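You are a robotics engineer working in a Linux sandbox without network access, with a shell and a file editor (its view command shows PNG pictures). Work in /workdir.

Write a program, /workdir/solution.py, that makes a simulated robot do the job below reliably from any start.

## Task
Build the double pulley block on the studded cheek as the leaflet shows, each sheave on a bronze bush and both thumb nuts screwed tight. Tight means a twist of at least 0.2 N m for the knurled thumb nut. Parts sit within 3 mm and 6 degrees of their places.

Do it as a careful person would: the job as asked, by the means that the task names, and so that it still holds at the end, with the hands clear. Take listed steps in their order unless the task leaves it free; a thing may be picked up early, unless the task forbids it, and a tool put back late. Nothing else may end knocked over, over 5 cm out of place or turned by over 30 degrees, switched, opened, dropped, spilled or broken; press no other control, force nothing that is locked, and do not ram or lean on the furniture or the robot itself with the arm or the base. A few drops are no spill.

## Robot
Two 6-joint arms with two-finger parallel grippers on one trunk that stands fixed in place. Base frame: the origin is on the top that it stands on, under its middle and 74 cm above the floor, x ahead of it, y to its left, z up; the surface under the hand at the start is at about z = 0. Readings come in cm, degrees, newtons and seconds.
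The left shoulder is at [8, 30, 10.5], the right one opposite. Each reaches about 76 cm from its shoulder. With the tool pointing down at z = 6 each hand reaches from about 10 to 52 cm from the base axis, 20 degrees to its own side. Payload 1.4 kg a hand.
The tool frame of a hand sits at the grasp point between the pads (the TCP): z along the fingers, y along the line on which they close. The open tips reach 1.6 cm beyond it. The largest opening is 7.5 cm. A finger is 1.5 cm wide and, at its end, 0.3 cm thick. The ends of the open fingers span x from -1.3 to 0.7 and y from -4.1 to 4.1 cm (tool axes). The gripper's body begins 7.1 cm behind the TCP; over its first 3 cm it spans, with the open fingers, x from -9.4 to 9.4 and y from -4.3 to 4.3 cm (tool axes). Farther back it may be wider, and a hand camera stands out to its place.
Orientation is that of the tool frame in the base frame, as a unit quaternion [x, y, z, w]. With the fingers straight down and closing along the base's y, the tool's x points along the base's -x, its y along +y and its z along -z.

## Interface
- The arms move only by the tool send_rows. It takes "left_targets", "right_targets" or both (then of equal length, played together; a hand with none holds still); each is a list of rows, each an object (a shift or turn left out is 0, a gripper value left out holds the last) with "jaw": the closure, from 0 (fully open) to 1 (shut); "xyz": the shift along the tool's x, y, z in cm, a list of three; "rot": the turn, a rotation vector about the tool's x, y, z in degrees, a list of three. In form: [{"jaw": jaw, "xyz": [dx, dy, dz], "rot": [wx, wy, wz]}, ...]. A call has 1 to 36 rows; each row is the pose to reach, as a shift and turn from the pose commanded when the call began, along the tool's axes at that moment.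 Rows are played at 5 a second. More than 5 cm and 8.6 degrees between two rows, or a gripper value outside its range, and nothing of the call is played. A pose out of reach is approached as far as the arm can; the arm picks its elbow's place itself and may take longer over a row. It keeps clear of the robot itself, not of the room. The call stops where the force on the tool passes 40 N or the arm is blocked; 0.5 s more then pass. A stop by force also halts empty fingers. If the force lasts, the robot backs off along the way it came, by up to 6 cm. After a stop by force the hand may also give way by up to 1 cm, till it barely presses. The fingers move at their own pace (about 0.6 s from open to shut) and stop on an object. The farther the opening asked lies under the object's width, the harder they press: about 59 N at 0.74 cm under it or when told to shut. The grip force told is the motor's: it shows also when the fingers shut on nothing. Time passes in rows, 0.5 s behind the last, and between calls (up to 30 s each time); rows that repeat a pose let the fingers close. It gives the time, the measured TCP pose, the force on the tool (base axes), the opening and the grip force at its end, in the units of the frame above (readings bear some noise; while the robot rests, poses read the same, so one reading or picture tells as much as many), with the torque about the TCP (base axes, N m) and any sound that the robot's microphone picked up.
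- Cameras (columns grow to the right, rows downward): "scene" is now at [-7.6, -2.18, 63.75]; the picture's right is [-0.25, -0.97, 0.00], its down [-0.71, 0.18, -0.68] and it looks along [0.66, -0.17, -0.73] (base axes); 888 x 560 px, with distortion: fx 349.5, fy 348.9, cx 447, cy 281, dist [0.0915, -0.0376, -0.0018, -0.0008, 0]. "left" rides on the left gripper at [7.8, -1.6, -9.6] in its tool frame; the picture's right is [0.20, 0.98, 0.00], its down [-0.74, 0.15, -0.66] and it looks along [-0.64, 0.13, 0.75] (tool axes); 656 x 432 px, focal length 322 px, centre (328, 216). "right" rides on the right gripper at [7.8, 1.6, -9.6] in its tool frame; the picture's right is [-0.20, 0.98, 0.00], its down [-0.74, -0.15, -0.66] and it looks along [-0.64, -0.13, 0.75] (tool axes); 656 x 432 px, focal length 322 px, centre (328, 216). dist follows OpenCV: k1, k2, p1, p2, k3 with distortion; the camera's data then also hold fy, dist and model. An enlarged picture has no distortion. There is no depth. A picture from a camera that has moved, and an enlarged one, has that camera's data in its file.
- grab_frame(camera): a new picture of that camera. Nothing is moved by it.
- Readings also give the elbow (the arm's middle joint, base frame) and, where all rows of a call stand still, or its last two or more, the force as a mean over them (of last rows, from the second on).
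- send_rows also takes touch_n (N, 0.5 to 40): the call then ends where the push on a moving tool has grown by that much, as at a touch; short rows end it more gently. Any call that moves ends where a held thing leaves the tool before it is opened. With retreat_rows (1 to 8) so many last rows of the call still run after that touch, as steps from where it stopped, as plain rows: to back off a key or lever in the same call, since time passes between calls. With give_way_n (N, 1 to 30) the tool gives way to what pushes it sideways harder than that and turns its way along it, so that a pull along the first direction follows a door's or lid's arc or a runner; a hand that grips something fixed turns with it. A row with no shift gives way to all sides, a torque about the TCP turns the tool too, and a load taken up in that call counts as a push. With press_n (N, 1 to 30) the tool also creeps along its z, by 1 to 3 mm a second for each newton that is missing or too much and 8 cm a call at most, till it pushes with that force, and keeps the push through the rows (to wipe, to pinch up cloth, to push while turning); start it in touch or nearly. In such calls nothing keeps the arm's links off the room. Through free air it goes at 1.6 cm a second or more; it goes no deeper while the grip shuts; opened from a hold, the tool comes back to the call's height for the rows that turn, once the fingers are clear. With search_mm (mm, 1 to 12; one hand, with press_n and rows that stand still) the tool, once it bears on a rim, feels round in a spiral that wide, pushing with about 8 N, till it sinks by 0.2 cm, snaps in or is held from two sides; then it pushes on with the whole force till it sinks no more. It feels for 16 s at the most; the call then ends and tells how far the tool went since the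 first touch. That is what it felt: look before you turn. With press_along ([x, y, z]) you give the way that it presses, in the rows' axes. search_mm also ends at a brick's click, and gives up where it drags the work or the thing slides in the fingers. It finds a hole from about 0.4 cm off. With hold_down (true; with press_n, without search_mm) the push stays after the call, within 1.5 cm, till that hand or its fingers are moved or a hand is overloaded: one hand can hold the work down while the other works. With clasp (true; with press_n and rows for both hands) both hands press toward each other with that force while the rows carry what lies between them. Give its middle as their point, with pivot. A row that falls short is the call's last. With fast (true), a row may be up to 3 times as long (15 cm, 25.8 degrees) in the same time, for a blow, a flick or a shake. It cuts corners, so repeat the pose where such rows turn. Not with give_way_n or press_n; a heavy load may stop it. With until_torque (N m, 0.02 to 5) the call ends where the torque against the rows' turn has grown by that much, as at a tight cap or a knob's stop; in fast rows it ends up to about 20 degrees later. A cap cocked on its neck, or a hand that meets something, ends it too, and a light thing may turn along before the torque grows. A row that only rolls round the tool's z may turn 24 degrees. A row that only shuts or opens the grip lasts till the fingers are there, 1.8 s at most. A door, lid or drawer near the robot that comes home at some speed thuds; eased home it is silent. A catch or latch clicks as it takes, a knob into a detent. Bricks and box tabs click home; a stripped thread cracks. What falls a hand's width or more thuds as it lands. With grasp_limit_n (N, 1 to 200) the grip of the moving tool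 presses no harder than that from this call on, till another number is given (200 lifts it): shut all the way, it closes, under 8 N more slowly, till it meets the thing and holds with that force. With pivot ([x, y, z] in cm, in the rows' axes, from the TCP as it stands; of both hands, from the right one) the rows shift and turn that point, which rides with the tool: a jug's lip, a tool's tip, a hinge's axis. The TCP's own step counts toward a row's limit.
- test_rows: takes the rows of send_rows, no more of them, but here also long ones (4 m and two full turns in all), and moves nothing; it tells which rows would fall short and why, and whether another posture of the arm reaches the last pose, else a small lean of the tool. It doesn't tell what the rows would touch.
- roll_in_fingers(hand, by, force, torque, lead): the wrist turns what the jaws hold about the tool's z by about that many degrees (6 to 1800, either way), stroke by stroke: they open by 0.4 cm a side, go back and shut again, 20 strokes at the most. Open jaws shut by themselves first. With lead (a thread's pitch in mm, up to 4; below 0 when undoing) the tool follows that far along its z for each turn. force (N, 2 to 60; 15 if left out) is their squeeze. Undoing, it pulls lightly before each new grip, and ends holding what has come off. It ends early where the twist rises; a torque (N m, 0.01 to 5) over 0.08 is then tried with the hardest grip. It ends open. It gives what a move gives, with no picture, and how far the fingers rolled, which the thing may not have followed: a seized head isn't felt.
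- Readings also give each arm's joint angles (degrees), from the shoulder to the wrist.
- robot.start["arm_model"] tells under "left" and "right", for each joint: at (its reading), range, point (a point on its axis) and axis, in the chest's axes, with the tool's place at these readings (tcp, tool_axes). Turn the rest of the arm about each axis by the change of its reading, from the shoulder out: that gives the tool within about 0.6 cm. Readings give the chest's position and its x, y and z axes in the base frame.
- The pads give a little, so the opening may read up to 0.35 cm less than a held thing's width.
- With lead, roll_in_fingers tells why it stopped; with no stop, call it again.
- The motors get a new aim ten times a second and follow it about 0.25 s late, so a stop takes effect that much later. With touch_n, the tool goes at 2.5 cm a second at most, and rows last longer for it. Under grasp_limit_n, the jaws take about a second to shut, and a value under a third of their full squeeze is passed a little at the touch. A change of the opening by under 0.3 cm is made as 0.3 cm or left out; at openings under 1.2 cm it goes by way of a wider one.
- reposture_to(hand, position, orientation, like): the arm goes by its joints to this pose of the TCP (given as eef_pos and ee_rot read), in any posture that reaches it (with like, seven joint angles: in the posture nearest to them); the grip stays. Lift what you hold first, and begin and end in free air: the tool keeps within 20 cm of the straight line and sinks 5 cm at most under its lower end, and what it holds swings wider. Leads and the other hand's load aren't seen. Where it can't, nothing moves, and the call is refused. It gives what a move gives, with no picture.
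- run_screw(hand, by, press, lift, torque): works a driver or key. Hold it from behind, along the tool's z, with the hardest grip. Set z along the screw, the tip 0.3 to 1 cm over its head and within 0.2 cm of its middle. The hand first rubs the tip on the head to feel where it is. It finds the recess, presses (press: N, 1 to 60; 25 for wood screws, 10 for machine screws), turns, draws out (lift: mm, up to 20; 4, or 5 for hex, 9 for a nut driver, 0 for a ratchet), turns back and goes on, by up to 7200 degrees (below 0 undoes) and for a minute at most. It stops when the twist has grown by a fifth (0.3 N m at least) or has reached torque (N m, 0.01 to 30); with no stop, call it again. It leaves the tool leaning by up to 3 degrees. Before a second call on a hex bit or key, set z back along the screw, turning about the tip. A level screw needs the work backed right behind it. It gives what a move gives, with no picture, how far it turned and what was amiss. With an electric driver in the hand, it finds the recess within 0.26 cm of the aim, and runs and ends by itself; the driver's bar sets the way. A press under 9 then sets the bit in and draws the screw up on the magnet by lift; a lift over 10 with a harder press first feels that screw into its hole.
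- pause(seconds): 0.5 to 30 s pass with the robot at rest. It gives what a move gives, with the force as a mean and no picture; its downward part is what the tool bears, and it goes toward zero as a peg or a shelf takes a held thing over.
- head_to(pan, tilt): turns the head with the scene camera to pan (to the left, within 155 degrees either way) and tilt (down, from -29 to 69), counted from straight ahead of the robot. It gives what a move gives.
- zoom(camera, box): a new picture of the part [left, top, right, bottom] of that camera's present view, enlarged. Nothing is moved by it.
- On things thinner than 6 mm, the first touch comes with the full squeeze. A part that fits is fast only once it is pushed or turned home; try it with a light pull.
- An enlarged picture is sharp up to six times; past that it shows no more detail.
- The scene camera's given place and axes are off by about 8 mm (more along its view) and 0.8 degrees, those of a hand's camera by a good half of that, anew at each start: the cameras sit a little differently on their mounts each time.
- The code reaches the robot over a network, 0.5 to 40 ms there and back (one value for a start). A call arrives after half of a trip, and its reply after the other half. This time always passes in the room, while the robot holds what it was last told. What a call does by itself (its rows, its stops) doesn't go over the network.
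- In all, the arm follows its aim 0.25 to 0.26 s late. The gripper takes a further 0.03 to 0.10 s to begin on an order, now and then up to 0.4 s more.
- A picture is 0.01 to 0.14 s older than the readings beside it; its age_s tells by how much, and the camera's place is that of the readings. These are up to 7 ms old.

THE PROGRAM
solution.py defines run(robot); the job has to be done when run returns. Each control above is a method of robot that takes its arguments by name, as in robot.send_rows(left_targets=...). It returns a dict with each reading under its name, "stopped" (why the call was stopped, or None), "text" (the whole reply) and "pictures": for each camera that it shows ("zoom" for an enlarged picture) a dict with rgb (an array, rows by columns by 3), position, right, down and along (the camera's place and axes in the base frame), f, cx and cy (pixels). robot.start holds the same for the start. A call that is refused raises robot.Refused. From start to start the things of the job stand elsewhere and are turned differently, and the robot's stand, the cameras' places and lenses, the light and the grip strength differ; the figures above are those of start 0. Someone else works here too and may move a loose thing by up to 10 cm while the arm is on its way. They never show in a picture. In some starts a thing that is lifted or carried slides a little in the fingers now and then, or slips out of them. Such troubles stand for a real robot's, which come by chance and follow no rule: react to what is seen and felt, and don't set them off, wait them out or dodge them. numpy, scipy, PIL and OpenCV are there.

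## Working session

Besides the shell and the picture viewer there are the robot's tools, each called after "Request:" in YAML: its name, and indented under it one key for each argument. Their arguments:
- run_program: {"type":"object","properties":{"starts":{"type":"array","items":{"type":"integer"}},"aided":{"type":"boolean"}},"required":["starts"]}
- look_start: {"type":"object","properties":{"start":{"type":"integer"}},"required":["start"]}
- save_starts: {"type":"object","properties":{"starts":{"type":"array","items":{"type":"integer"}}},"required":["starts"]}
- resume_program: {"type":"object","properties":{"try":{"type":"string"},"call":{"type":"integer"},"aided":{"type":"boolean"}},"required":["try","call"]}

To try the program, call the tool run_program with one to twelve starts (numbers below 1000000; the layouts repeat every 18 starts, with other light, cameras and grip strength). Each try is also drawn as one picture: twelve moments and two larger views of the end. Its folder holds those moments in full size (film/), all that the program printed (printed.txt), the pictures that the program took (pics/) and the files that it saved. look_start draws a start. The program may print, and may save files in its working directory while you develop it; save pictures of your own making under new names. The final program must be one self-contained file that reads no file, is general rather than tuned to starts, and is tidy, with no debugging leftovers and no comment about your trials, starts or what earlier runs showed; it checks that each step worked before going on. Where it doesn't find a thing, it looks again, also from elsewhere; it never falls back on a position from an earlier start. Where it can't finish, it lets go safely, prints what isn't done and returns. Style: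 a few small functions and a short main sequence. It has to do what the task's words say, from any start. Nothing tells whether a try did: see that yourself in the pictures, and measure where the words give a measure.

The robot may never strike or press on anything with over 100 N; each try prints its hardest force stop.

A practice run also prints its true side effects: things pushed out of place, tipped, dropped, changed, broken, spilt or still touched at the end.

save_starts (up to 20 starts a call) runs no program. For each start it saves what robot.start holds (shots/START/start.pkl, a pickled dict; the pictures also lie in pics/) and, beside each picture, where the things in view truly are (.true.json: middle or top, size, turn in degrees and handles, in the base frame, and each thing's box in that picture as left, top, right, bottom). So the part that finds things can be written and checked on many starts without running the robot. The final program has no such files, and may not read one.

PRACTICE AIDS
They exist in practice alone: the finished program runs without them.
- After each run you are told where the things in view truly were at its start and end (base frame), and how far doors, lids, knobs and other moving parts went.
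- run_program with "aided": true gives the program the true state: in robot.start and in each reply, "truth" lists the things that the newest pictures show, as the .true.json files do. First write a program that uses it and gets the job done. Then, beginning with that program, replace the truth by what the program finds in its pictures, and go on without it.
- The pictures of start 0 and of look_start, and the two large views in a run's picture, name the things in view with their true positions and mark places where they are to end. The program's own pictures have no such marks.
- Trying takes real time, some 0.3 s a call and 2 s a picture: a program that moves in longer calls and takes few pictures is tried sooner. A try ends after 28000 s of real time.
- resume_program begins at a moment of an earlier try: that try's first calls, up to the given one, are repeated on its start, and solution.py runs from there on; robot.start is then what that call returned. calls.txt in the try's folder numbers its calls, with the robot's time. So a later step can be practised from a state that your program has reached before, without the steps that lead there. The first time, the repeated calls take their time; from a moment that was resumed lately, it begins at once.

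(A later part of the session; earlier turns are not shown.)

```bash
cd /workdir; cat dev/src/00_head.py dev/src/10_poses.py dev/src/20_shapes.py dev/src/30_vision.py
```

```text
"""Builds the double pulley block on the studded cheek.

The scene camera finds the parts; the hand cameras measure each part, its seat in the fingers and
the block by fitting their edges. Lengths are in cm, angles in degrees, poses are 4 x 4 matrices.
"""
import contextlib
import copy
import functools
import itertools
import operator

import cv2
import numpy as np
from numpy.linalg import inv, norm
from scipy.optimize import least_squares
from scipy.spatial.distance import cdist
from scipy.spatial.transform import Rotation

FIRST, LAST = operator.itemgetter(0), operator.itemgetter(-1)


class Trouble(Exception):
    """A step did not work."""
# ---------------------------------------------------------------- poses and kinematics

BASES = {"left": np.array([6.0, 30.0, 10.5]), "right": np.array([6.0, -30.0, 10.5])}
UPPER_ARM, FOREARM, WRIST, TOOL = 26.4, (24.5, 0.0, 6.0), 7.4, (4.4, 0.0, 16.63)
JOINT_RANGES = np.array([[-145, 145], [-88, 118], [18, 175], [-178, -2], [-88, 88], [-118, 118]])


def shift(x=0.0, y=0.0, z=0.0):
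    pose = np.eye(4)
    pose[:3, 3] = x, y, z
    return pose


def turn(axis, degrees):
    i, j = {"x": (1, 2), "y": (2, 0), "z": (0, 1)}[axis]
    pose = np.eye(4)
    pose[i, i] = pose[j, j] = np.cos(np.radians(degrees))
    pose[j, i] = np.sin(np.radians(degrees))
    pose[i, j] = -pose[j, i]
    return pose


def make_pose(position, rotation):
    pose = shift(*position)
    pose[:3, :3] = rotation.as_matrix()
    return pose


def apply(pose, points):
    return np.asarray(points) @ pose[:3, :3].T + pose[:3, 3]


def nudged(pose, step):
    """The pose shifted by step[:3] and turned about its own origin by step[3:]."""
    turned = Rotation.from_rotvec(step[3:], degrees=True) * Rotation.from_matrix(pose[:3, :3])
    return make_pose(pose[:3, 3] + step[:3], turned)


def difference(start, end):
    """The step that nudges start to end."""
    spin = Rotation.from_matrix(end[:3, :3] @ start[:3, :3].T).as_rotvec(degrees=True)
    return np.r_[end[:3, 3] - start[:3, 3], spin]


def tilt_of(pose):
    return np.degrees(np.arccos(np.clip(pose[2, 2], -1, 1)))


def yaw_of(pose):
    return np.degrees(np.arctan2(pose[1, 0], pose[0, 0]))


def apart(a, b):
    """The level distance between two poses."""
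    return norm(a[:2, 3] - b[:2, 3])


def links(side, joints):
    """The frames of shoulder, elbow, forearm end, wrist and tool."""
    shoulder = shift(*BASES[side]) @ turn("z", joints[0]) @ shift(2.0) @ turn("y", joints[1])
    elbow = shoulder @ shift(z=UPPER_ARM) @ turn("y", joints[2] - 90)
    forearm = elbow @ shift(*FOREARM) @ turn("y", joints[3])
    wrist = forearm @ shift(z=-WRIST) @ turn("x", joints[4]) @ turn("z", joints[5]) @ turn("y", 180)
    return shoulder, elbow, forearm, wrist, wrist @ shift(*TOOL)


def tool_pose(side, joints):
    return links(side, joints)[-1]


def joints_for(side, tool):
    """The joint angles for a tool pose; the arm comes out straight where it is too short."""
    wrist = apply(tool, np.negative(TOOL)) - BASES[side]
    swing = np.degrees(np.arctan2(wrist[1], wrist[0]))
    rest = turn("z", -swing) @ tool @ turn("y", 180)
    pitch = np.arctan2(rest[0, 2], rest[2, 2])
    out = np.hypot(wrist[0], wrist[1]) - 2.0 + WRIST * np.sin(pitch)
    up = wrist[2] + WRIST * np.cos(pitch)
    span, lower = np.hypot(out, up), norm(FOREARM)
    cosines = [(span**2 + UPPER_ARM**2 - lower**2) / (2 * span * UPPER_ARM),
               (span**2 - UPPER_ARM**2 - lower**2) / (2 * lower * UPPER_ARM)]
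    lift, bend = np.arccos(np.clip(cosines, -1, 1))
    shoulder, elbow = np.arctan2(out, up) - lift, bend + np.arctan2(FOREARM[2], FOREARM[0])
    rest_angles = [shoulder, elbow, pitch + np.pi / 2 - shoulder - elbow,
                   -np.arcsin(np.clip(rest[1, 2], -1, 1)), np.arctan2(rest[1, 0], rest[1, 1])]
    return np.r_[swing, np.degrees(rest_angles)]


def slack(joints):
    """How far the joints are from their nearest stop."""
    return min((joints - JOINT_RANGES[:, 0]).min(), (JOINT_RANGES[:, 1] - joints).min())
# ---------------------------------------------------------------- shapes

class Solid:
    """A body within the box low..high of its own frame; gap() is below zero inside it."""

    pose = np.eye(4)
    drawn = True

    def moved(self, pose):
        other = copy.copy(self)
        other.pose = pose @ self.pose
        return other


class Box(Solid):
    def __init__(self, low, high, drawn=False):
        self.low, self.high, self.drawn = np.array(low, float), np.array(high, float), drawn

    def gap(self, points):
        beyond = np.maximum(self.low - points, points - self.high)
        return norm(np.maximum(beyond, 0), axis=-1) + np.minimum(beyond.max(-1), 0)

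    def lines(self, eye):
        corners = np.array(list(itertools.product(*zip(self.low, self.high))))
        return [np.linspace(a, b, 16)[1:-1] for a, b in itertools.combinations(corners, 2) if (a != b).sum() == 1]


class Balls(Solid):
    """A body made of balls (x, y, z, radius)."""

    drawn = False

    def __init__(self, balls):
        self.centres, self.radii = balls[:, :3], balls[:, 3]
        self.low, self.high = (self.centres - balls[:, 3:]).min(0), (self.centres + balls[:, 3:]).max(0)

    def gap(self, points):
        return (cdist(points.reshape(-1, 3), self.centres) - self.radii).min(1).reshape(points.shape[:-1])


class Round(Solid):
    """An upright round or oval body. Profiles list (radius, height); bores list (x, profile)."""

    def __init__(self, profile, bores=(), marks=(), oval=False, x=0.0):
        self.profile, self.marks, self.oval, self.pose = np.array(profile, float), list(marks), oval, shift(x)
        self.bores = [(at, np.array(bore, float)) for at, bore in bores]
        self.radius = self.profile[:, 0].max()
        self.low = np.array([-self.radius, -self.radius * self.width(0), self.profile[0, 1]])
        self.high = np.array([self.radius, self.radius * self.width(0), self.profile[-1, 1]])

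    def width(self, x):
        return 0.46 * (1 - 0.172 * np.minimum((x / self.radius) ** 2, 1)) if self.oval else 1.0

    def gap(self, points):
        x, y, z = np.moveaxis(points, -1, 0)
        radius = np.interp(z, *self.profile.T[::-1])
        side = np.hypot(x, y) * (1 - radius / (np.hypot(x, y / self.width(x)) + 1e-9))
        for at, bore in self.bores:
            side = np.maximum(side, np.interp(z, *bore.T[::-1]) - np.hypot(x - at, y))
        end = np.maximum(self.low[2] - z, z - self.high[2])
        return np.hypot(np.maximum(side, 0), np.maximum(end, 0)) + np.minimum(np.maximum(side, end), 0)

    def lines(self, eye):
        lines = [circle(radius, z) for radius, z in list(self.profile) + self.marks]
        for line in lines:
            line[:, 1] *= self.width(line[:, 0])
        lines += [circle(radius, z) + [at, 0, 0] for at, bore in self.bores for radius, z in bore]
        if not self.oval and self.high[2] - self.low[2] > 1:
            heights = np.arange(self.low[2] + 0.2, self.high[2] - 0.2, 0.2)
            half = np.arccos(min(self.radius / np.hypot(eye[0], eye[1]), 1))
            for angle in np.arctan2(eye[1], eye[0]) + [-half, half]:
                lines.append(np.array([[self.radius * np.cos(angle), self.radius * np.sin(angle), z] for z in heights]))
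        return lines


class Finger(Solid):
    """A finger in the tool frame, with its pad at y = offset."""

    HEIGHTS = [-6.3, -4.8, -4.0, -3.0, -2.5, -2.0, -1.5, -1.0, -0.7, 0.0, 0.7, 1.35, 1.6]
    BACKS = [-9.4, -9.4, -6.6, -4.07, -3.72, -3.37, -3.01, -2.65, -2.45, -1.98, -1.4, -0.81, -0.58]
    THICKS = [3.0, 2.8, 2.6, 1.7, 1.273, 1.05, 0.828, 0.693, 0.612, 0.498, 0.37, 0.247, 0.2]
    FRONT = 0.57

    def __init__(self, offset):
        self.pose = shift(y=offset) @ np.diag([1, np.copysign(1, offset), 1, 1])
        self.low, self.high = np.array([-9.4, 0, -6.3]), np.array([self.FRONT, 3.0, 1.6])

    def gap(self, points):
        x, y, z = np.moveaxis(points, -1, 0)
        back, thick = np.interp(z, self.HEIGHTS, self.BACKS), np.interp(z, self.HEIGHTS, self.THICKS)
        return np.max([back - x, x - self.FRONT, -y, y - thick, z - 1.6, -6.3 - z], axis=0)

    def lines(self, eye):
        z = np.linspace(-2.5, 1.35, 30)
        back = np.c_[np.interp(z, self.HEIGHTS, self.BACKS), 0 * z, z]
        front = np.c_[0 * z + self.FRONT, np.interp(z, self.HEIGHTS, self.THICKS), z]
        return [back, front, np.linspace([-0.4, 0, 1.6], [0.3, 0, 1.6], 8),
                np.linspace([0.47, 0.06, 1.6], [0.47, 0.14, 1.6], 4)]


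def circle(radius, z):
    angle = np.linspace(0, 2 * np.pi, int(16 + 16 * radius), endpoint=False)
    return np.c_[radius * np.cos(angle), radius * np.sin(angle), z + 0 * angle]


def tube(radius, height, chamfer, bore, bore_chamfer, marks=()):
    def wall(r, c):
        return [(r - c, 0), (r, abs(c)), (r, height - abs(c)), (r - c, height)] if c else [(r, 0), (r, height)]
    return [Round(wall(radius, chamfer), [(0, wall(bore, -bore_chamfer))], [(r, height) for r in marks])]


def plate(holes):
    return [Round([(6.39, 0), (6.39, 0.8)], [(x, [(r, 0), (r, 0.8)]) for x, r in holes], oval=True)]


def moved(solids, pose):
    return [solid.moved(pose) for solid in solids]


def fingers(opening):
    return [Finger(opening / 2 + 1e-3), Finger(-opening / 2 - 1e-3)]


STUD_X, STUD_TOP, AXLE_TOP = 4.7, 7.705, 6.0
HOLES = [(-STUD_X, 0.463), (0, 0.652), (STUD_X, 0.463)]
LEAFLET_FACE = Box([-21, 0, 0], [21, 0.05, 29.7], drawn=True).moved(turn("x", -26.8))
HOOK_LINE = np.array([[10.75 + 1.85 * np.cos(angle), 1.85 * np.sin(angle), 0.8] for angle in np.linspace(-0.5, 2.8, 16)])
SHAPES = {
    "bush": tube(0.91, 1.78, 0.082, 0.621, 0.082),
    "spacer": tube(0.802, 1.8, 0.085, 0.44, 0.085),
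    "sheave": tube(2.646, 1.642, 0.1, 0.928, 0.123, marks=(2.14, 1.35)),
    "washer": tube(1.151, 0.25, 0, 0.438, 0),
    "nut": tube(1.3, 1.2, 0.1, 0.431, 0),
    "top cheek": plate(HOLES),
    "hook plate": plate(HOLES) + [Box([6.3, -0.7, 0], [8.6, 0.7, 0.8]), Box([8.6, -2.3, 0], [13.2, 2.3, 0.8])],
    "cheek": plate([]) + [Round([(0.6, 0.8), (0.6, AXLE_TOP - 0.27), (0.4, AXLE_TOP)])]
    + [Round([(0.396, 0.8), (0.396, 5.78), (0.396, STUD_TOP - 0.21), (0.24, STUD_TOP)], x=x) for x in (-STUD_X, STUD_X)],
    "stand": [Box([-5, -2, 0], [5, 2, 0.8], drawn=True)]
    + [Round(profile, x=x) for x in (-3, 3) for profile in ([(0.6, 0.8), (0.6, 2.2)], [(0.33, 2.2), (0.33, 2.9)])],
    "rack": [Box([-7, -3.6, 0], [13.7, 12.2, 0.8])] + [Box([x - 0.6, -3.6, 0], [x + 0.6, 12.2, 1.8]) for x in (-2, 4.2)],
    "leaflet": [Box([-21, 0, 0], [21, 6, 29.7]).moved(LEAFLET_FACE.pose), Box([-21, 5, 0], [21, 20, 10]),
                Box([-200, 19, 0], [200, 60, 100])],
    "pole": [Round([(radius, 0), (radius, height)]) for radius, height in ((5.3, 1.2), (3.6, 6), (2.4, 70))],
}
LEVELS = (0.0, 0.8, 1.8, 2.2)
PLATES = ("cheek", "hook plate", "top cheek")
OBLONG = PLATES + ("stand",)


class Thing:
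    """A thing on the bench; the poses of the parts that it carries are given in its own frame."""

    def __init__(self, kind, pose):
        self.kind, self.pose, self.parts, self.lost = kind, pose, [], False

    @property
    def shape(self):
        return SHAPES[self.kind] + [solid for part in self.parts for solid in part.solids]

    @property
    def solids(self):
        return moved(self.shape, self.pose)

    @property
    def middle(self):
        return apply(self.pose, [0, 0, height_of(self.kind) / 2])


def levelled(pose):
    """The pose stood exactly upright on the nearest level, unless it clearly leans."""
    level = min(LEVELS, key=lambda height: abs(height - pose[2, 3]))
    return pose if tilt_of(pose) > 8 else shift(*pose[:2, 3], level) @ turn("z", yaw_of(pose))


def height_of(kind):
    return max(solid.high[2] for solid in SHAPES[kind])


def gripped_width(kind):
    return 2 * SHAPES[kind][kind == "cheek"].high[1]


def hidden(points, eye, solids):
    """Which of the points the solids hide from the eye."""
    result = np.zeros(len(points), bool)
    for solid in solids:
        into = inv(solid.pose)
        start = apply(into, points)
        ray = apply(into, eye) - start + 1e-9
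        a, b = (solid.low - start) / ray, (solid.high - start) / ray
        near = np.maximum(np.minimum(a, b).max(1), 0.03 / norm(ray, axis=1))
        far = np.minimum(np.maximum(a, b).min(1), 1)
        hit = (near < far) & ~result
        if hit.any():
            steps = np.linspace(near[hit], far[hit], 20)[..., None]
            result[hit] = (solid.gap(start[hit] + steps * ray[hit]) < -0.004).any(0)
    return result


def outline(solids, eye, blockers=()):
    """Points on the edges of the solids that the eye sees, and the edges' directions there."""
    points, directions = [], []
    for solid in solids:
        for line in solid.lines(apply(inv(solid.pose), eye)) if solid.drawn else ():
            line = apply(solid.pose, line)
            points.append(line)
            directions.append(np.gradient(line, axis=0, edge_order=2))
    points, directions = np.vstack(points), np.vstack(directions)
    seen = ~hidden(points, eye, list(solids) + list(blockers))
    return points[seen], directions[seen] / norm(directions[seen], axis=1, keepdims=True)
# ---------------------------------------------------------------- fitting shapes to pictures

def camera_pose(picture):
    axes = np.array([picture["right"], picture["down"], picture["along"]], float).T
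    return make_pose(picture["position"], Rotation.from_matrix(axes))


class View:
    """A picture with its camera's pose and lens."""

    def __init__(self, picture, pose):
        self.rgb, self.pose = picture["rgb"], pose
        self.focal = np.array([picture["f"], picture.get("fy", picture["f"])])
        self.centre = np.array([picture["cx"], picture["cy"]]) - 0.5
        self.size, self.bulge = np.array(self.rgb.shape[1::-1]), picture.get("dist", (0, 0))[:2]

    @property
    def eye(self):
        return self.pose[:3, 3]

    def lab(self):
        lab = cv2.cvtColor(self.rgb.astype(np.float32) / 255, cv2.COLOR_RGB2Lab)
        return cv2.GaussianBlur(lab * np.float32([1, 1.5, 1.5]), (0, 0), 0.8)

    def pixels(self, points):
        ahead = (points - self.eye) @ self.pose[:3, :3]
        return ahead[..., :2] / np.maximum(ahead[..., 2:], 0.1) * self.focal + self.centre

    def shows(self, points):
        pixels = self.pixels(points)
        return ((pixels > 2) & (pixels < self.size - 3)).all(-1)

    def scale(self, point):
        """Pixels per cm at the point."""
        return self.focal[0] / max((point - self.eye) @ self.pose[:3, 2], 0.1)

    def box_round(self, point, span):
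        """The part of the picture that shows about span cm round the point."""
        half = self.size / 2 * np.clip(span * self.scale(point) / self.size[1], 1 / 6, 1)
        off = self.pixels(point) - self.centre
        square = min(norm(off / self.focal) ** 2, 1.5)
        middle = np.clip(self.centre + off * (1 + np.dot(self.bulge, [square, square**2])), half, self.size - half)
        return np.r_[middle - half, middle + half].tolist()

    def sample(self, pixels, image=None):
        image = self.lab if image is None else image
        return cv2.remap(image, pixels.astype(np.float32), None, cv2.INTER_LINEAR, borderMode=cv2.BORDER_REPLICATE)


class EdgeProbe:
    """The contrast across a shape's edges in a view, and how a small step of the shape moves them."""

    def __init__(self, view, points, directions, origin):
        shown = view.shows(points)
        self.view, points, directions = view, points[shown], directions[shown]
        self.pixels = view.pixels(points)
        along = view.pixels(points + 0.01 * directions) - self.pixels
        self.along = along / (norm(along, axis=1, keepdims=True) + 1e-9)
        self.across = self.along[:, ::-1] * [-1, 1]
        pull = np.stack([((view.pixels(points + 0.01 * axis) - self.pixels) * self.across).sum(1) * 100
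                         for axis in np.eye(3)], axis=1)
        self.slopes = np.c_[pull, np.radians(np.cross(points - origin, pull))]

    def contrast(self, width):
        lines = self.pixels[:, None] + self.across[:, None] * np.arange(-width - 1, width + 2)[:, None]
        colours = sum(self.view.sample(lines + aside * self.along[:, None]) for aside in (-1.2, 0, 1.2)) / 3
        return norm(colours[:, 2:] - colours[:, :-2], axis=2)

    def nearest_edges(self, near):
        """The distance in pixels to the likeliest edge at each point, and that edge's contrast."""
        width = int(2.5 * near) + 2
        contrast = self.contrast(width)
        before, here, after = contrast[:, :-2], contrast[:, 1:-1], contrast[:, 2:]
        offsets = np.arange(1 - width, width)
        merit = ((here >= before) & (here > after)) * here / (here + 4) * np.exp(-0.5 * (offsets / near) ** 2)
        best = np.arange(len(merit)), merit.argmax(1)
        fraction = 0.5 * (before - after)[best] / np.minimum((before + after - 2 * here)[best], -1e-6)
        return offsets[best[1]] + np.clip(fraction, -0.5, 0.5), here[best] * (merit[best] > 0.05)

    def best_step(self, spread):
        """The step within the spread that lays the edges on most contrast, by shrinking random search."""
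        slopes, random = self.slopes * spread, np.random.default_rng(0)
        width = int(np.clip(2.5 * norm(slopes, axis=1).max(), 6, 120))
        contrast = self.contrast(width)
        merit, mean, covariance = contrast / (contrast + 6), np.zeros(6), np.eye(6)
        for _ in range(10):
            steps = random.multivariate_normal(mean, covariance, 600)
            blur = np.sqrt(((slopes @ covariance) * slopes).sum(1).mean()) / 5
            cells = np.clip(np.rint(steps @ slopes.T).astype(int) + width, 0, 2 * width)
            scores = cv2.GaussianBlur(merit, (0, 1), max(blur, 0.5))[np.arange(len(merit)), cells].mean(1)
            best = steps[np.argsort(-scores)[:40]]
            mean, covariance = best.mean(0), np.cov(best.T) * 1.2 + 1e-8 * np.eye(6)
        return mean * spread


def fit(view, shape, pose, spread, blockers=(), rounds=2):
    """Fits the shape's pose to the view. Gives the pose and the share of edges that were found."""
    start, spread = pose, np.asarray(spread, float) + 1e-6
    for stage, near in enumerate([None] * rounds + [3, 2, 1.5]):
        if stage <= rounds:
            edges = outline(shape, apply(inv(pose), view.eye), moved(blockers, inv(pose)))
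        probe = EdgeProbe(view, apply(pose, edges[0]), edges[1] @ pose[:3, :3].T, pose[:3, 3]) if len(edges[0]) else None
        if probe is None or len(probe.pixels) < 25:
            return start, 0.0
        if near is None:
            pose = nudged(pose, probe.best_step(spread * 0.4**stage))
            continue
        distance, contrast = probe.nearest_edges(near)
        slopes, drift, step = probe.slopes * spread, difference(start, pose) / spread, np.zeros(6)
        for _ in range(8):
            weights = contrast / (contrast + 6) / (1 + (2 * (distance - slopes @ step) / near) ** 2) ** 2
            step = np.linalg.solve(slopes.T @ (slopes * weights[:, None]) + 0.3 * np.eye(6),
                                   slopes.T @ (weights * distance) - 0.3 * drift)
        pose = nudged(pose, step * spread)
    return pose, float(np.mean((abs(distance - slopes @ step) < 1) * contrast / (contrast + 1.5)))


def edge_maps(view, centre, half, cell):
    """The view flattened onto the level square round centre, as edge strength in 8 directions."""
    steps = np.arange(-half, half + 1) * cell
    grid = centre + np.stack(np.broadcast_arrays(steps[None, :], steps[:, None], 0.0), axis=-1)
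    smooth = cv2.GaussianBlur(view.lab, (0, 0), max(0.5 * cell * view.scale(centre), 0.3))
    flat = view.sample(view.pixels(grid), smooth)
    dx, dy = cv2.Sobel(flat, -1, 1, 0, scale=0.25), cv2.Sobel(flat, -1, 0, 1, scale=0.25)
    xx, xy, yy = (dx * dx).sum(2), (dx * dy).sum(2), (dy * dy).sum(2)
    angles = np.arange(8, dtype=np.float32)[:, None, None] * np.pi / 8
    strength = np.sqrt(np.maximum(xx * np.sin(angles) ** 2 - xy * np.sin(2 * angles) + yy * np.cos(angles) ** 2, 0))
    return (strength - np.roll(strength, 4, axis=0)) / (np.sqrt(xx + yy) + 5) * view.shows(grid)


def search(view, shape, guesses, reach, count, blockers=()):
    """The likeliest (score, pose) pairs for the shape within reach of the guesses, which differ in yaw only."""
    size = max(norm(np.maximum(-solid.low, solid.high)[:2]) for solid in shape)
    cell = max(0.05 + 0.012 * size, 0.7 / view.scale(guesses[0][:3, 3]))
    outlines = [outline(moved(shape, guess), view.eye, blockers) for guess in guesses]
    if min(len(points) for points, _ in outlines) < 20:
        return []
    centre = np.r_[guesses[0][:2, 3], np.median(outlines[0][0][:, 2])]
    span, templates = int(reach / cell), []
    for points, directions in outlines:
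        here, there = (view.eye + ray * (centre[2] - view.eye[2]) / ray[:, 2:]
                       for ray in (points - view.eye, points + 0.01 * directions - view.eye))
        angles = np.rint(np.arctan2(*(there - here).T[1::-1]) * 8 / np.pi) % 8
        templates.append(np.unique(np.c_[angles, np.rint((here - centre)[:, :2] / cell)].astype(int), axis=0))
    border = max(abs(template[:, 1:]).max() for template in templates)
    maps, side = edge_maps(view, centre, span + border, cell), 2 * span + 1
    scores = np.array([sum(maps[k, border + y:border + y + side, border + x:border + x + side]
                           for k, x, y in template) / len(template) for template in templates])
    best, found = scores.max(0), []
    for _ in range(count):
        y, x = np.unravel_index(best.argmax(), best.shape)
        found.append((best[y, x], shift((x - span) * cell, (y - span) * cell) @ guesses[scores[:, y, x].argmax()]))
        cv2.circle(best, (int(x), int(y)), int(0.6 / cell), -1, -1)
    return found
```

```bash
cd /workdir; cat dev/src/40_hand.py dev/src/50_plan.py
```

```text
# ---------------------------------------------------------------- the hands

FULL_OPENING = 7.5


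class Hand:
    """An arm with its camera. Its poses are true ones: it learns the errors of its joint readings."""

    def __init__(self, robot, side):
        self.robot, self.side, self.lens = robot, side, robot.start["pictures"][side]
        self.offsets, self.sightings, self.visit = np.zeros(6), [], 0
        self.load = self.held = None
        self.note(robot.start)
        told_mount = inv(self.reading) @ camera_pose(self.lens)
        seen, _ = fit(View(self.lens, told_mount), fingers(self.opening), np.eye(4), [0.4] * 3 + [0.45] * 3, rounds=3)
        self.mount = inv(seen) @ told_mount

    def note(self, reply):
        self.reading = make_pose(reply[self.side + "_eef_pos"], Rotation.from_quat(reply[self.side + "_ee_rot"]))
        self.opening, self.aim = reply[self.side + "_opening"], self.reading
        return reply

    @property
    def joints(self):
        return joints_for(self.side, self.reading) + self.offsets

    @property
    def pose(self):
        return tool_pose(self.side, self.joints)

    @property
    def solids(self):
        """The fingers and what they hold."""
        load = moved(self.load.shape, self.held) if self.load else []
        return moved(fingers(gripped_width(self.load.kind) if self.load else self.opening) + load, self.pose)

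    def balls(self, opening=None):
        """Balls that cover the hand, opened at least that far, and its load."""
        balls = hand_balls(self.side, round(max(self.opening, opening or 0), 1))
        return np.vstack([balls, load_balls(self.load.kind, self.held)]) if self.load else balls

    def move(self, *targets, opening=None, pace=2.6, touching=False, **options):
        """Takes the tool through the targets, by pace cm a row at most.

        What a free move falls short by is made up for in the next one; after a move in touch it is not.
        """
        poses, limit = [self.aim], 22 if options.get("fast") else 8.3
        for target in targets:
            start = poses[-1]
            step = difference(start, tool_pose(self.side, joints_for(self.side, target) - self.offsets))
            count = int(max(norm(step[:3]) / pace, norm(step[3:]) / limit)) + 1
            poses += [nudged(start, step * (row + 1) / count) for row in range(count)]
        jaw = {} if opening is None else {"jaw": float(np.clip(1 - opening / FULL_OPENING, 0, 1))}
        for first in range(0, len(poses) - 1, 36):
            steps = [difference(np.eye(4), inv(poses[first]) @ pose).tolist() for pose in poses[first + 1:first + 37]]
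            rows = [{"xyz": step[:3], "rot": step[3:], **jaw} for step in steps]
            reply = self.note(self.robot.send_rows(**{self.side + "_targets": rows}, **options))
            if self.load and self.opening < gripped_width(self.load.kind) - 0.6:
                thing, self.load = self.load, None
                thing.lost = True
                raise Trouble(f"the {thing.kind} is not in the fingers")
            if reply["stopped"]:
                return reply
        if touching:
            self.aim = poses[-1]
        return reply

    def settle(self, target, tolerance=0.06):
        """Works the tool onto the target against the joints' friction."""
        for _ in range(5):
            miss = difference(self.pose, target)
            if norm(miss * [1, 1, 0.5, 0.04, 0.04, 0.06]) < tolerance:
                break
            self.move(target)

    def lift(self, height):
        """Raises the fingertips, and any load, straight up to that height at least."""
        lowest = min(apply(self.pose, [0, 0, 1.6])[2], (self.pose @ self.held)[2, 3] if self.load else np.inf)
        if lowest < height - 0.5:
            self.move(shift(z=height - lowest) @ self.pose, pace=1.5)

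    def set_opening(self, opening):
        self.visit += 1
        return self.move(self.pose, self.pose, opening=opening)

    def look(self, point, span):
        """An enlarged picture that shows about span cm round the point."""
        box = View(self.lens, self.pose @ self.mount).box_round(point, span)
        return View(self.robot.zoom(camera=self.side, box=box)["pictures"]["zoom"], self.pose @ self.mount)

    def learn(self, name, seen, height):
        """Corrects the joint offsets by the sighting of a thing that stands upright at a known height."""
        in_tool = inv(self.pose) @ seen
        del self.sightings[16:-40]
        self.sightings.append((f"{name} {self.visit}", self.joints - self.offsets, in_tool, height))
        groups = np.array([sighting[0] for sighting in self.sightings])
        same = groups[:, None] == groups

        def misfit(offsets):
            poses = np.array([tool_pose(self.side, joints + offsets) @ local for _, joints, local, _ in self.sightings])
            wander = poses[:, :2, 3] - same @ poses[:, :2, 3] / same.sum(1, keepdims=True)
            heights = poses[:, 2, 3] - [sighting[3] for sighting in self.sightings]
            return np.r_[wander.ravel() / 0.1, heights / 0.12, poses[:, :2, 2].ravel() / 0.006,
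                         offsets / [1, 1, 1, 2, 2, 3]]

        self.offsets = least_squares(misfit, self.offsets, loss="soft_l1", max_nfev=4).x
        return self.pose @ in_tool
# ---------------------------------------------------------------- planning

PARKED = {side: np.array([swing, -35.0, 130.0, -15.0, 0.0, 0.0]) for side, swing in (("left", 60), ("right", -60))}
OTHER = {"left": "right", "right": "left"}
PAD = np.array([-0.1, 0.0, 1.05])
DOWN = turn("y", 180)
LOOKING = [-5.0, 95.0, -5.0, 0.0, 0.0]
NUT_OPENING, FORK_OPENING, NUT_SEAT, PITCH, TWIST = 4.2, 2.9, 6.25, 0.125, 0.35


@functools.lru_cache(maxsize=None)
def hand_balls(side, opening):
    """Balls (x, y, z, radius) that cover the hand and a margin round it, in the tool frame."""
    balls = []
    for z in (1.6, 1.2, 0.7, 0.1, -0.6, -1.4, -2.2, -3.1, -4.0, -4.8, -5.6):
        back, thick = (np.interp(z, Finger.HEIGHTS, sizes) for sizes in (Finger.BACKS, Finger.THICKS))
        for x, y in itertools.product(np.linspace(back, Finger.FRONT, int(3 + 0.5 * (1.6 - z))), (0, thick)):
            balls += [(x, sign * (opening / 2 + y), z, 0.08 + 0.06 * (1.6 - z)) for sign in (-1, 1)]
    balls += [(x, y, -7.6, 1.8) for x in np.linspace(-9, -0.5, 5) for y in np.linspace(-3.3, 3.3, 4)]
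    balls += [(-4.4, 0, z, 3.6) for z in (-11, -14, -17)]
    balls += list(np.linspace((0, 0, -12.5, 1.2), (7.8, 1.6 if side == "right" else -1.6, -9.6, 1.7), 5))
    return np.array(balls)


def load_balls(kind, held):
    """Balls that cover a held part and a margin round it, in the tool frame."""
    points = np.vstack([apply(held @ solid.pose, line[::3]) for solid in SHAPES[kind] for line in solid.lines([99, 0, 0])])
    return np.c_[points, np.full(len(points), 0.5)]


def body(side, joints, balls):
    """The balls of hand and forearm in the base frame."""
    _, elbow, forearm, wrist, tool = links(side, joints)
    arm = np.vstack([np.linspace(elbow[:3, 3], forearm[:3, 3], 5), apply(forearm, [[0, 0, -WRIST], [4, 0, -WRIST]])])
    return np.vstack([np.c_[apply(tool, balls[:, :3]), balls[:, 3]], np.c_[arm, np.full(len(arm), 4.6)]])


def crowding(bodies, solids):
    """For each body a cost that grows as it nears the solids, and is endless where it touches."""
    bodies = np.asarray(bodies)
    cost = np.where((bodies[..., 2] > bodies[..., 3]).all(1), 0.0, np.inf)
    for solid in solids:
        points, reach = apply(inv(solid.pose), bodies[..., :3]), bodies[..., 3:] + 1.5
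        near = ((points > solid.low - reach) & (points < solid.high + reach)).all(-1)
        gaps = np.full(near.shape, 1.5)
        gaps[near] = solid.gap(points[near]) - bodies[near, 3]
        cost += np.where(gaps.min(1) > 0, (1.5 - gaps.min(1)) ** 2, np.inf)
    return cost


def robot_solids(side):
    """The arm's own foot and the other arm, parked."""
    x, y, _ = BASES[side]
    return [Round([(5.0, 0), (5.0, 14)]).moved(shift(x, y)), Box([-18, -17, 0], [6, 17, 50]).moved(shift(x, -y))]


def rate(side, options, balls, solids):
    """The cost of each option, a list of tool poses that the arm has to take."""
    joints = np.array([[joints_for(side, pose) for pose in poses] for poses in options])
    slacks = np.array([min(map(slack, postures)) for postures in joints])
    costs = np.where(slacks > 0, 0.02 * np.maximum(10 - slacks, 0) ** 2 + 0.002 * abs(joints[:, 0, 5]), np.inf)
    usable = np.isfinite(costs)
    for postures in np.swapaxes(joints[usable], 0, 1) if usable.any() else ():
        costs[usable] += crowding([body(side, posture, balls) for posture in postures], solids + robot_solids(side))
    return costs


def grasp_for(thing, yaw, lean):
    """A tool pose in the thing's frame that puts the pads on its middle, as far as what it lies on allows."""
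    raised = thing.pose[2, 3] > 1.2 or tilt_of(thing.pose) > 20
    corner = (1.6 - PAD[2]) * np.cos(np.radians(lean)) + 0.6 * abs(np.sin(np.radians(lean)))
    height = 4.8 if thing.kind == "cheek" else max(height_of(thing.kind) / 2, 0 if raised else corner + 0.2)
    return shift(z=height) @ turn("z", yaw) @ turn("y", -lean) @ DOWN @ shift(*-PAD)


def hover_for(thing, grasp):
    """The grasp drawn back along the fingers until they are above all low things."""
    rise = max(thing.pose[2, 3] + height_of(thing.kind), 2.6) + 1.5 - apply(grasp, [0, 0, 1.6])[2]
    return grasp @ shift(z=-rise / max(-grasp[2, 2], 0.5))


def approach_opening(kind):
    return min(gripped_width(kind) + 1.3, 7.1)


def pick_options(thing, solids):
    """The ways to pick the thing up as (cost, side, grasp in the thing's frame), the best first."""
    yaws = (0, 180) if thing.kind in PLATES[1:] else range(0, 360, 10)
    ways = [(grasp_for(thing, yaw, lean), lean) for yaw in yaws
            for lean in (0, 6, 12, 18, 24, 30, 35, 40, 44, 47, -10, -20, -30, -40)]
    ways = [(local, lean) for local, lean in ways if abs((thing.pose @ local)[2, 1]) < 0.15]
    paths = [[pose, shift(z=1) @ pose, hover_for(thing, pose)] for pose in (thing.pose @ local for local, _ in ways)]
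    options = []
    for side, base in BASES.items():
        costs = rate(side, paths, hand_balls(side, approach_opening(thing.kind)), solids)
        costs += 0.03 * norm(thing.pose[:2, 3] - base[:2])
        options += [(cost + 0.1 * abs(lean), side, local) for cost, (local, lean) in zip(costs, ways) if cost < np.inf]
    return sorted(options, key=FIRST)


def resting_height(held):
    """How far above its seat a held part is let go, so that the fingertips stay clear."""
    return max(0.25 - apply(inv(held), [[-0.6, 0, 1.6], [0.6, 0, 1.6]])[:, 2].min(), 0.1)


def viewing_pose(side, kind, over):
    """The tool pose from which the camera sees the block past the held part."""
    return shift(z=0.4) @ over @ shift(y=(4 if side == "left" else -4) if kind in PLATES else 0)


def seat_option(side, kind, held, seat, solids):
    """The best turn of the seat about its axis for putting the held part on it, or None."""
    yaws = (0, 180) if kind in PLATES else range(0, 360, 10)
    paths = []
    for yaw in yaws:
        low = seat @ turn("z", yaw) @ inv(held)
        over = shift(z=(2.0 if kind == "cheek" else STUD_TOP + 0.5) - seat[2, 3]) @ low
        paths.append([shift(z=resting_height(held)) @ low, over, viewing_pose(side, kind, over)])
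    costs = rate(side, paths, hand_balls(side, round(gripped_width(kind) + 0.8, 1)), solids)
    if kind == "hook plate":
        hooks = [np.c_[apply(seat @ turn("z", yaw), circle(2.3, 0) + [10.8, 0, 0]), np.full(52, 0.7)] for yaw in yaws]
        costs += crowding(hooks, solids)
    return yaws[costs.argmin()] if costs.min() < np.inf else None


def detours(side, start, goal):
    """Pairs of postures to pass between two others, with a cost: low and short ones first, then any."""
    def via(joints, height, drawn_in):
        pose = tool_pose(side, joints)
        outward = pose[:2, 3] - BASES[side][:2]
        return joints_for(side, shift(*(-outward * drawn_in / norm(outward)), max(height - pose[2, 3], 0)) @ pose)

    top, random = max(tool_pose(side, start)[2, 3], tool_pose(side, goal)[2, 3]), np.random.default_rng(0)
    for rise, first, last in itertools.product((0, 3, 7, 12), (0, 8), (0, 8)):
        yield 0.1 * rise + 0.05 * (first + last), via(start, top + rise, first), via(goal, top + rise, last)
    for _ in range(200):
        yield 3, *(via(end, top + random.uniform(0, 12), random.uniform(-4, 10)) + random.normal(0, [10, 0, 0, 6, 0, 25])
                   for end in (start, goal))


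def route(side, start, goal, balls, solids):
    """Tool poses a row apart along a free way between two postures."""
    solids, best = solids + robot_solids(side), (np.inf, None)
    for extra, *vias in detours(side, start, goal):
        if best[0] < extra + 0.5:
            break
        corners, postures = [start, *np.clip(vias, JOINT_RANGES[:, 0] + 1, JOINT_RANGES[:, 1] - 1), goal], [start]
        for a, b in zip(corners, corners[1:]):
            length = norm(tool_pose(side, a)[:3, 3] - tool_pose(side, b)[:3, 3])
            spin = abs(b - a)[[0, 4, 5]].sum() + abs((b - a)[1:4].sum())
            postures += list(np.linspace(a, b, int(max(length / 2.5, spin / 7, abs(b - a)[:3].max() / 4)) + 2)[1:])
        cost = crowding([body(side, posture, balls) for posture in postures[2:]], solids).max()
        best = min(best, (cost + extra, postures), key=FIRST)
    if best[0] == np.inf:
        raise Trouble("there is no free way for the arm")
    return [tool_pose(side, posture) for posture in best[1][1:]]


def work_spot(block, solids):
    """The pose for the cheek where both arms reach it and there is room round it; its own if that will do."""
    spots = [block.pose] + [shift(x, y) @ turn("z", yaw) for x in np.arange(16, 33, 1.5)
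                            for y in np.arange(-12, 13, 1.5) for yaw in range(0, 180, 15)]
    rim = np.array([[x, y, 0.9] for x, y in ((-5, 0), (-2.5, 1), (0, 1.3), (2.5, 1), (5, 0), (2.5, -1), (0, -1.3), (-2.5, -1))])
    points = np.array([apply(spot, rim) for spot in spots])
    studs = points[:, [0, 4]]
    reach = np.max([norm(studs[..., :2] - base[:2], axis=2).max(1) for base in BASES.values()], axis=0)
    costs = 0.3 * np.maximum(reach - 39, 0) ** 2 + 0.3 * np.maximum(18 - norm(studs, axis=2).min(1), 0) ** 2
    for solid in solids:
        wanted = 14 if solid.high[2] > 8 else 6
        costs += np.maximum(wanted - solid.gap(apply(inv(solid.pose), points)).min(1), 0) ** 2
    costs += [spot[0, 0] ** 2 for spot in spots]
    costs[0] -= 2
    return spots[costs.argmin()]


def nut_grip(side, nut, roll):
    """The upright tool pose that grips a nut on its stud, with the wrist rolled that far."""
    x, y, z = nut[:3, 3]
    swing = np.degrees(np.arctan2(y - BASES[side][1], x - BASES[side][0]))
    return shift(x, y, z + 1.9) @ turn("z", swing + roll) @ DOWN


def screwing_plan(nut, other, solids):
    """The arm that turns the nut, the rolls of its stroke, and the other arm's pose astride the other nut."""
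    away = np.degrees(np.arctan2(*(other - nut)[1::-1, 3]))
    forks = [shift(*other[:2, 3], other[2, 3] + 0.7) @ turn("z", away + yaw) @ turn("y", lean) @ turn("z", roll)
             @ DOWN @ shift(z=-0.9) for yaw in range(-45, 46, 15) for lean in range(15, 76, 10) for roll in (0, 180)]
    rolls, plans = np.arange(100, -101, -10), []
    for side, helper in OTHER.items():
        grips, balls = [nut_grip(side, nut, roll) for roll in rolls], hand_balls(side, NUT_OPENING)
        usable = rate(side, [[shift(z=0.5) @ grip] for grip in grips], balls, solids) < np.inf
        worker = [Balls(np.vstack([body(side, joints_for(side, shift(z=z) @ grip), balls) for z in (0, 3)])) for grip in grips]
        costs = rate(helper, [[fork, shift(z=3) @ fork] for fork in forks], hand_balls(helper, NUT_OPENING), solids)
        for cost, fork in zip(costs, forks):
            if cost < np.inf:
                arm = body(helper, joints_for(helper, fork), hand_balls(helper, FORK_OPENING))
                free = usable & [(solid.gap(arm[:, :3]) - arm[:, 3]).min() > 0.8 for solid in worker]
                stroke = max((rolls[free & (np.cumsum(~free) == run)] for run in range(len(rolls))), key=len)
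                if len(stroke) > 4:
                    askew = abs(fork[:2, 1] @ turn("z", away)[:2, 0])
                    plans.append((cost + 60 / len(stroke) + 2 * askew**2 + 2 * fork[2, 2], side, stroke, fork))
    if not plans:
        raise Trouble("there is no room to turn the nut")
    return min(plans, key=FIRST)[1:]
```

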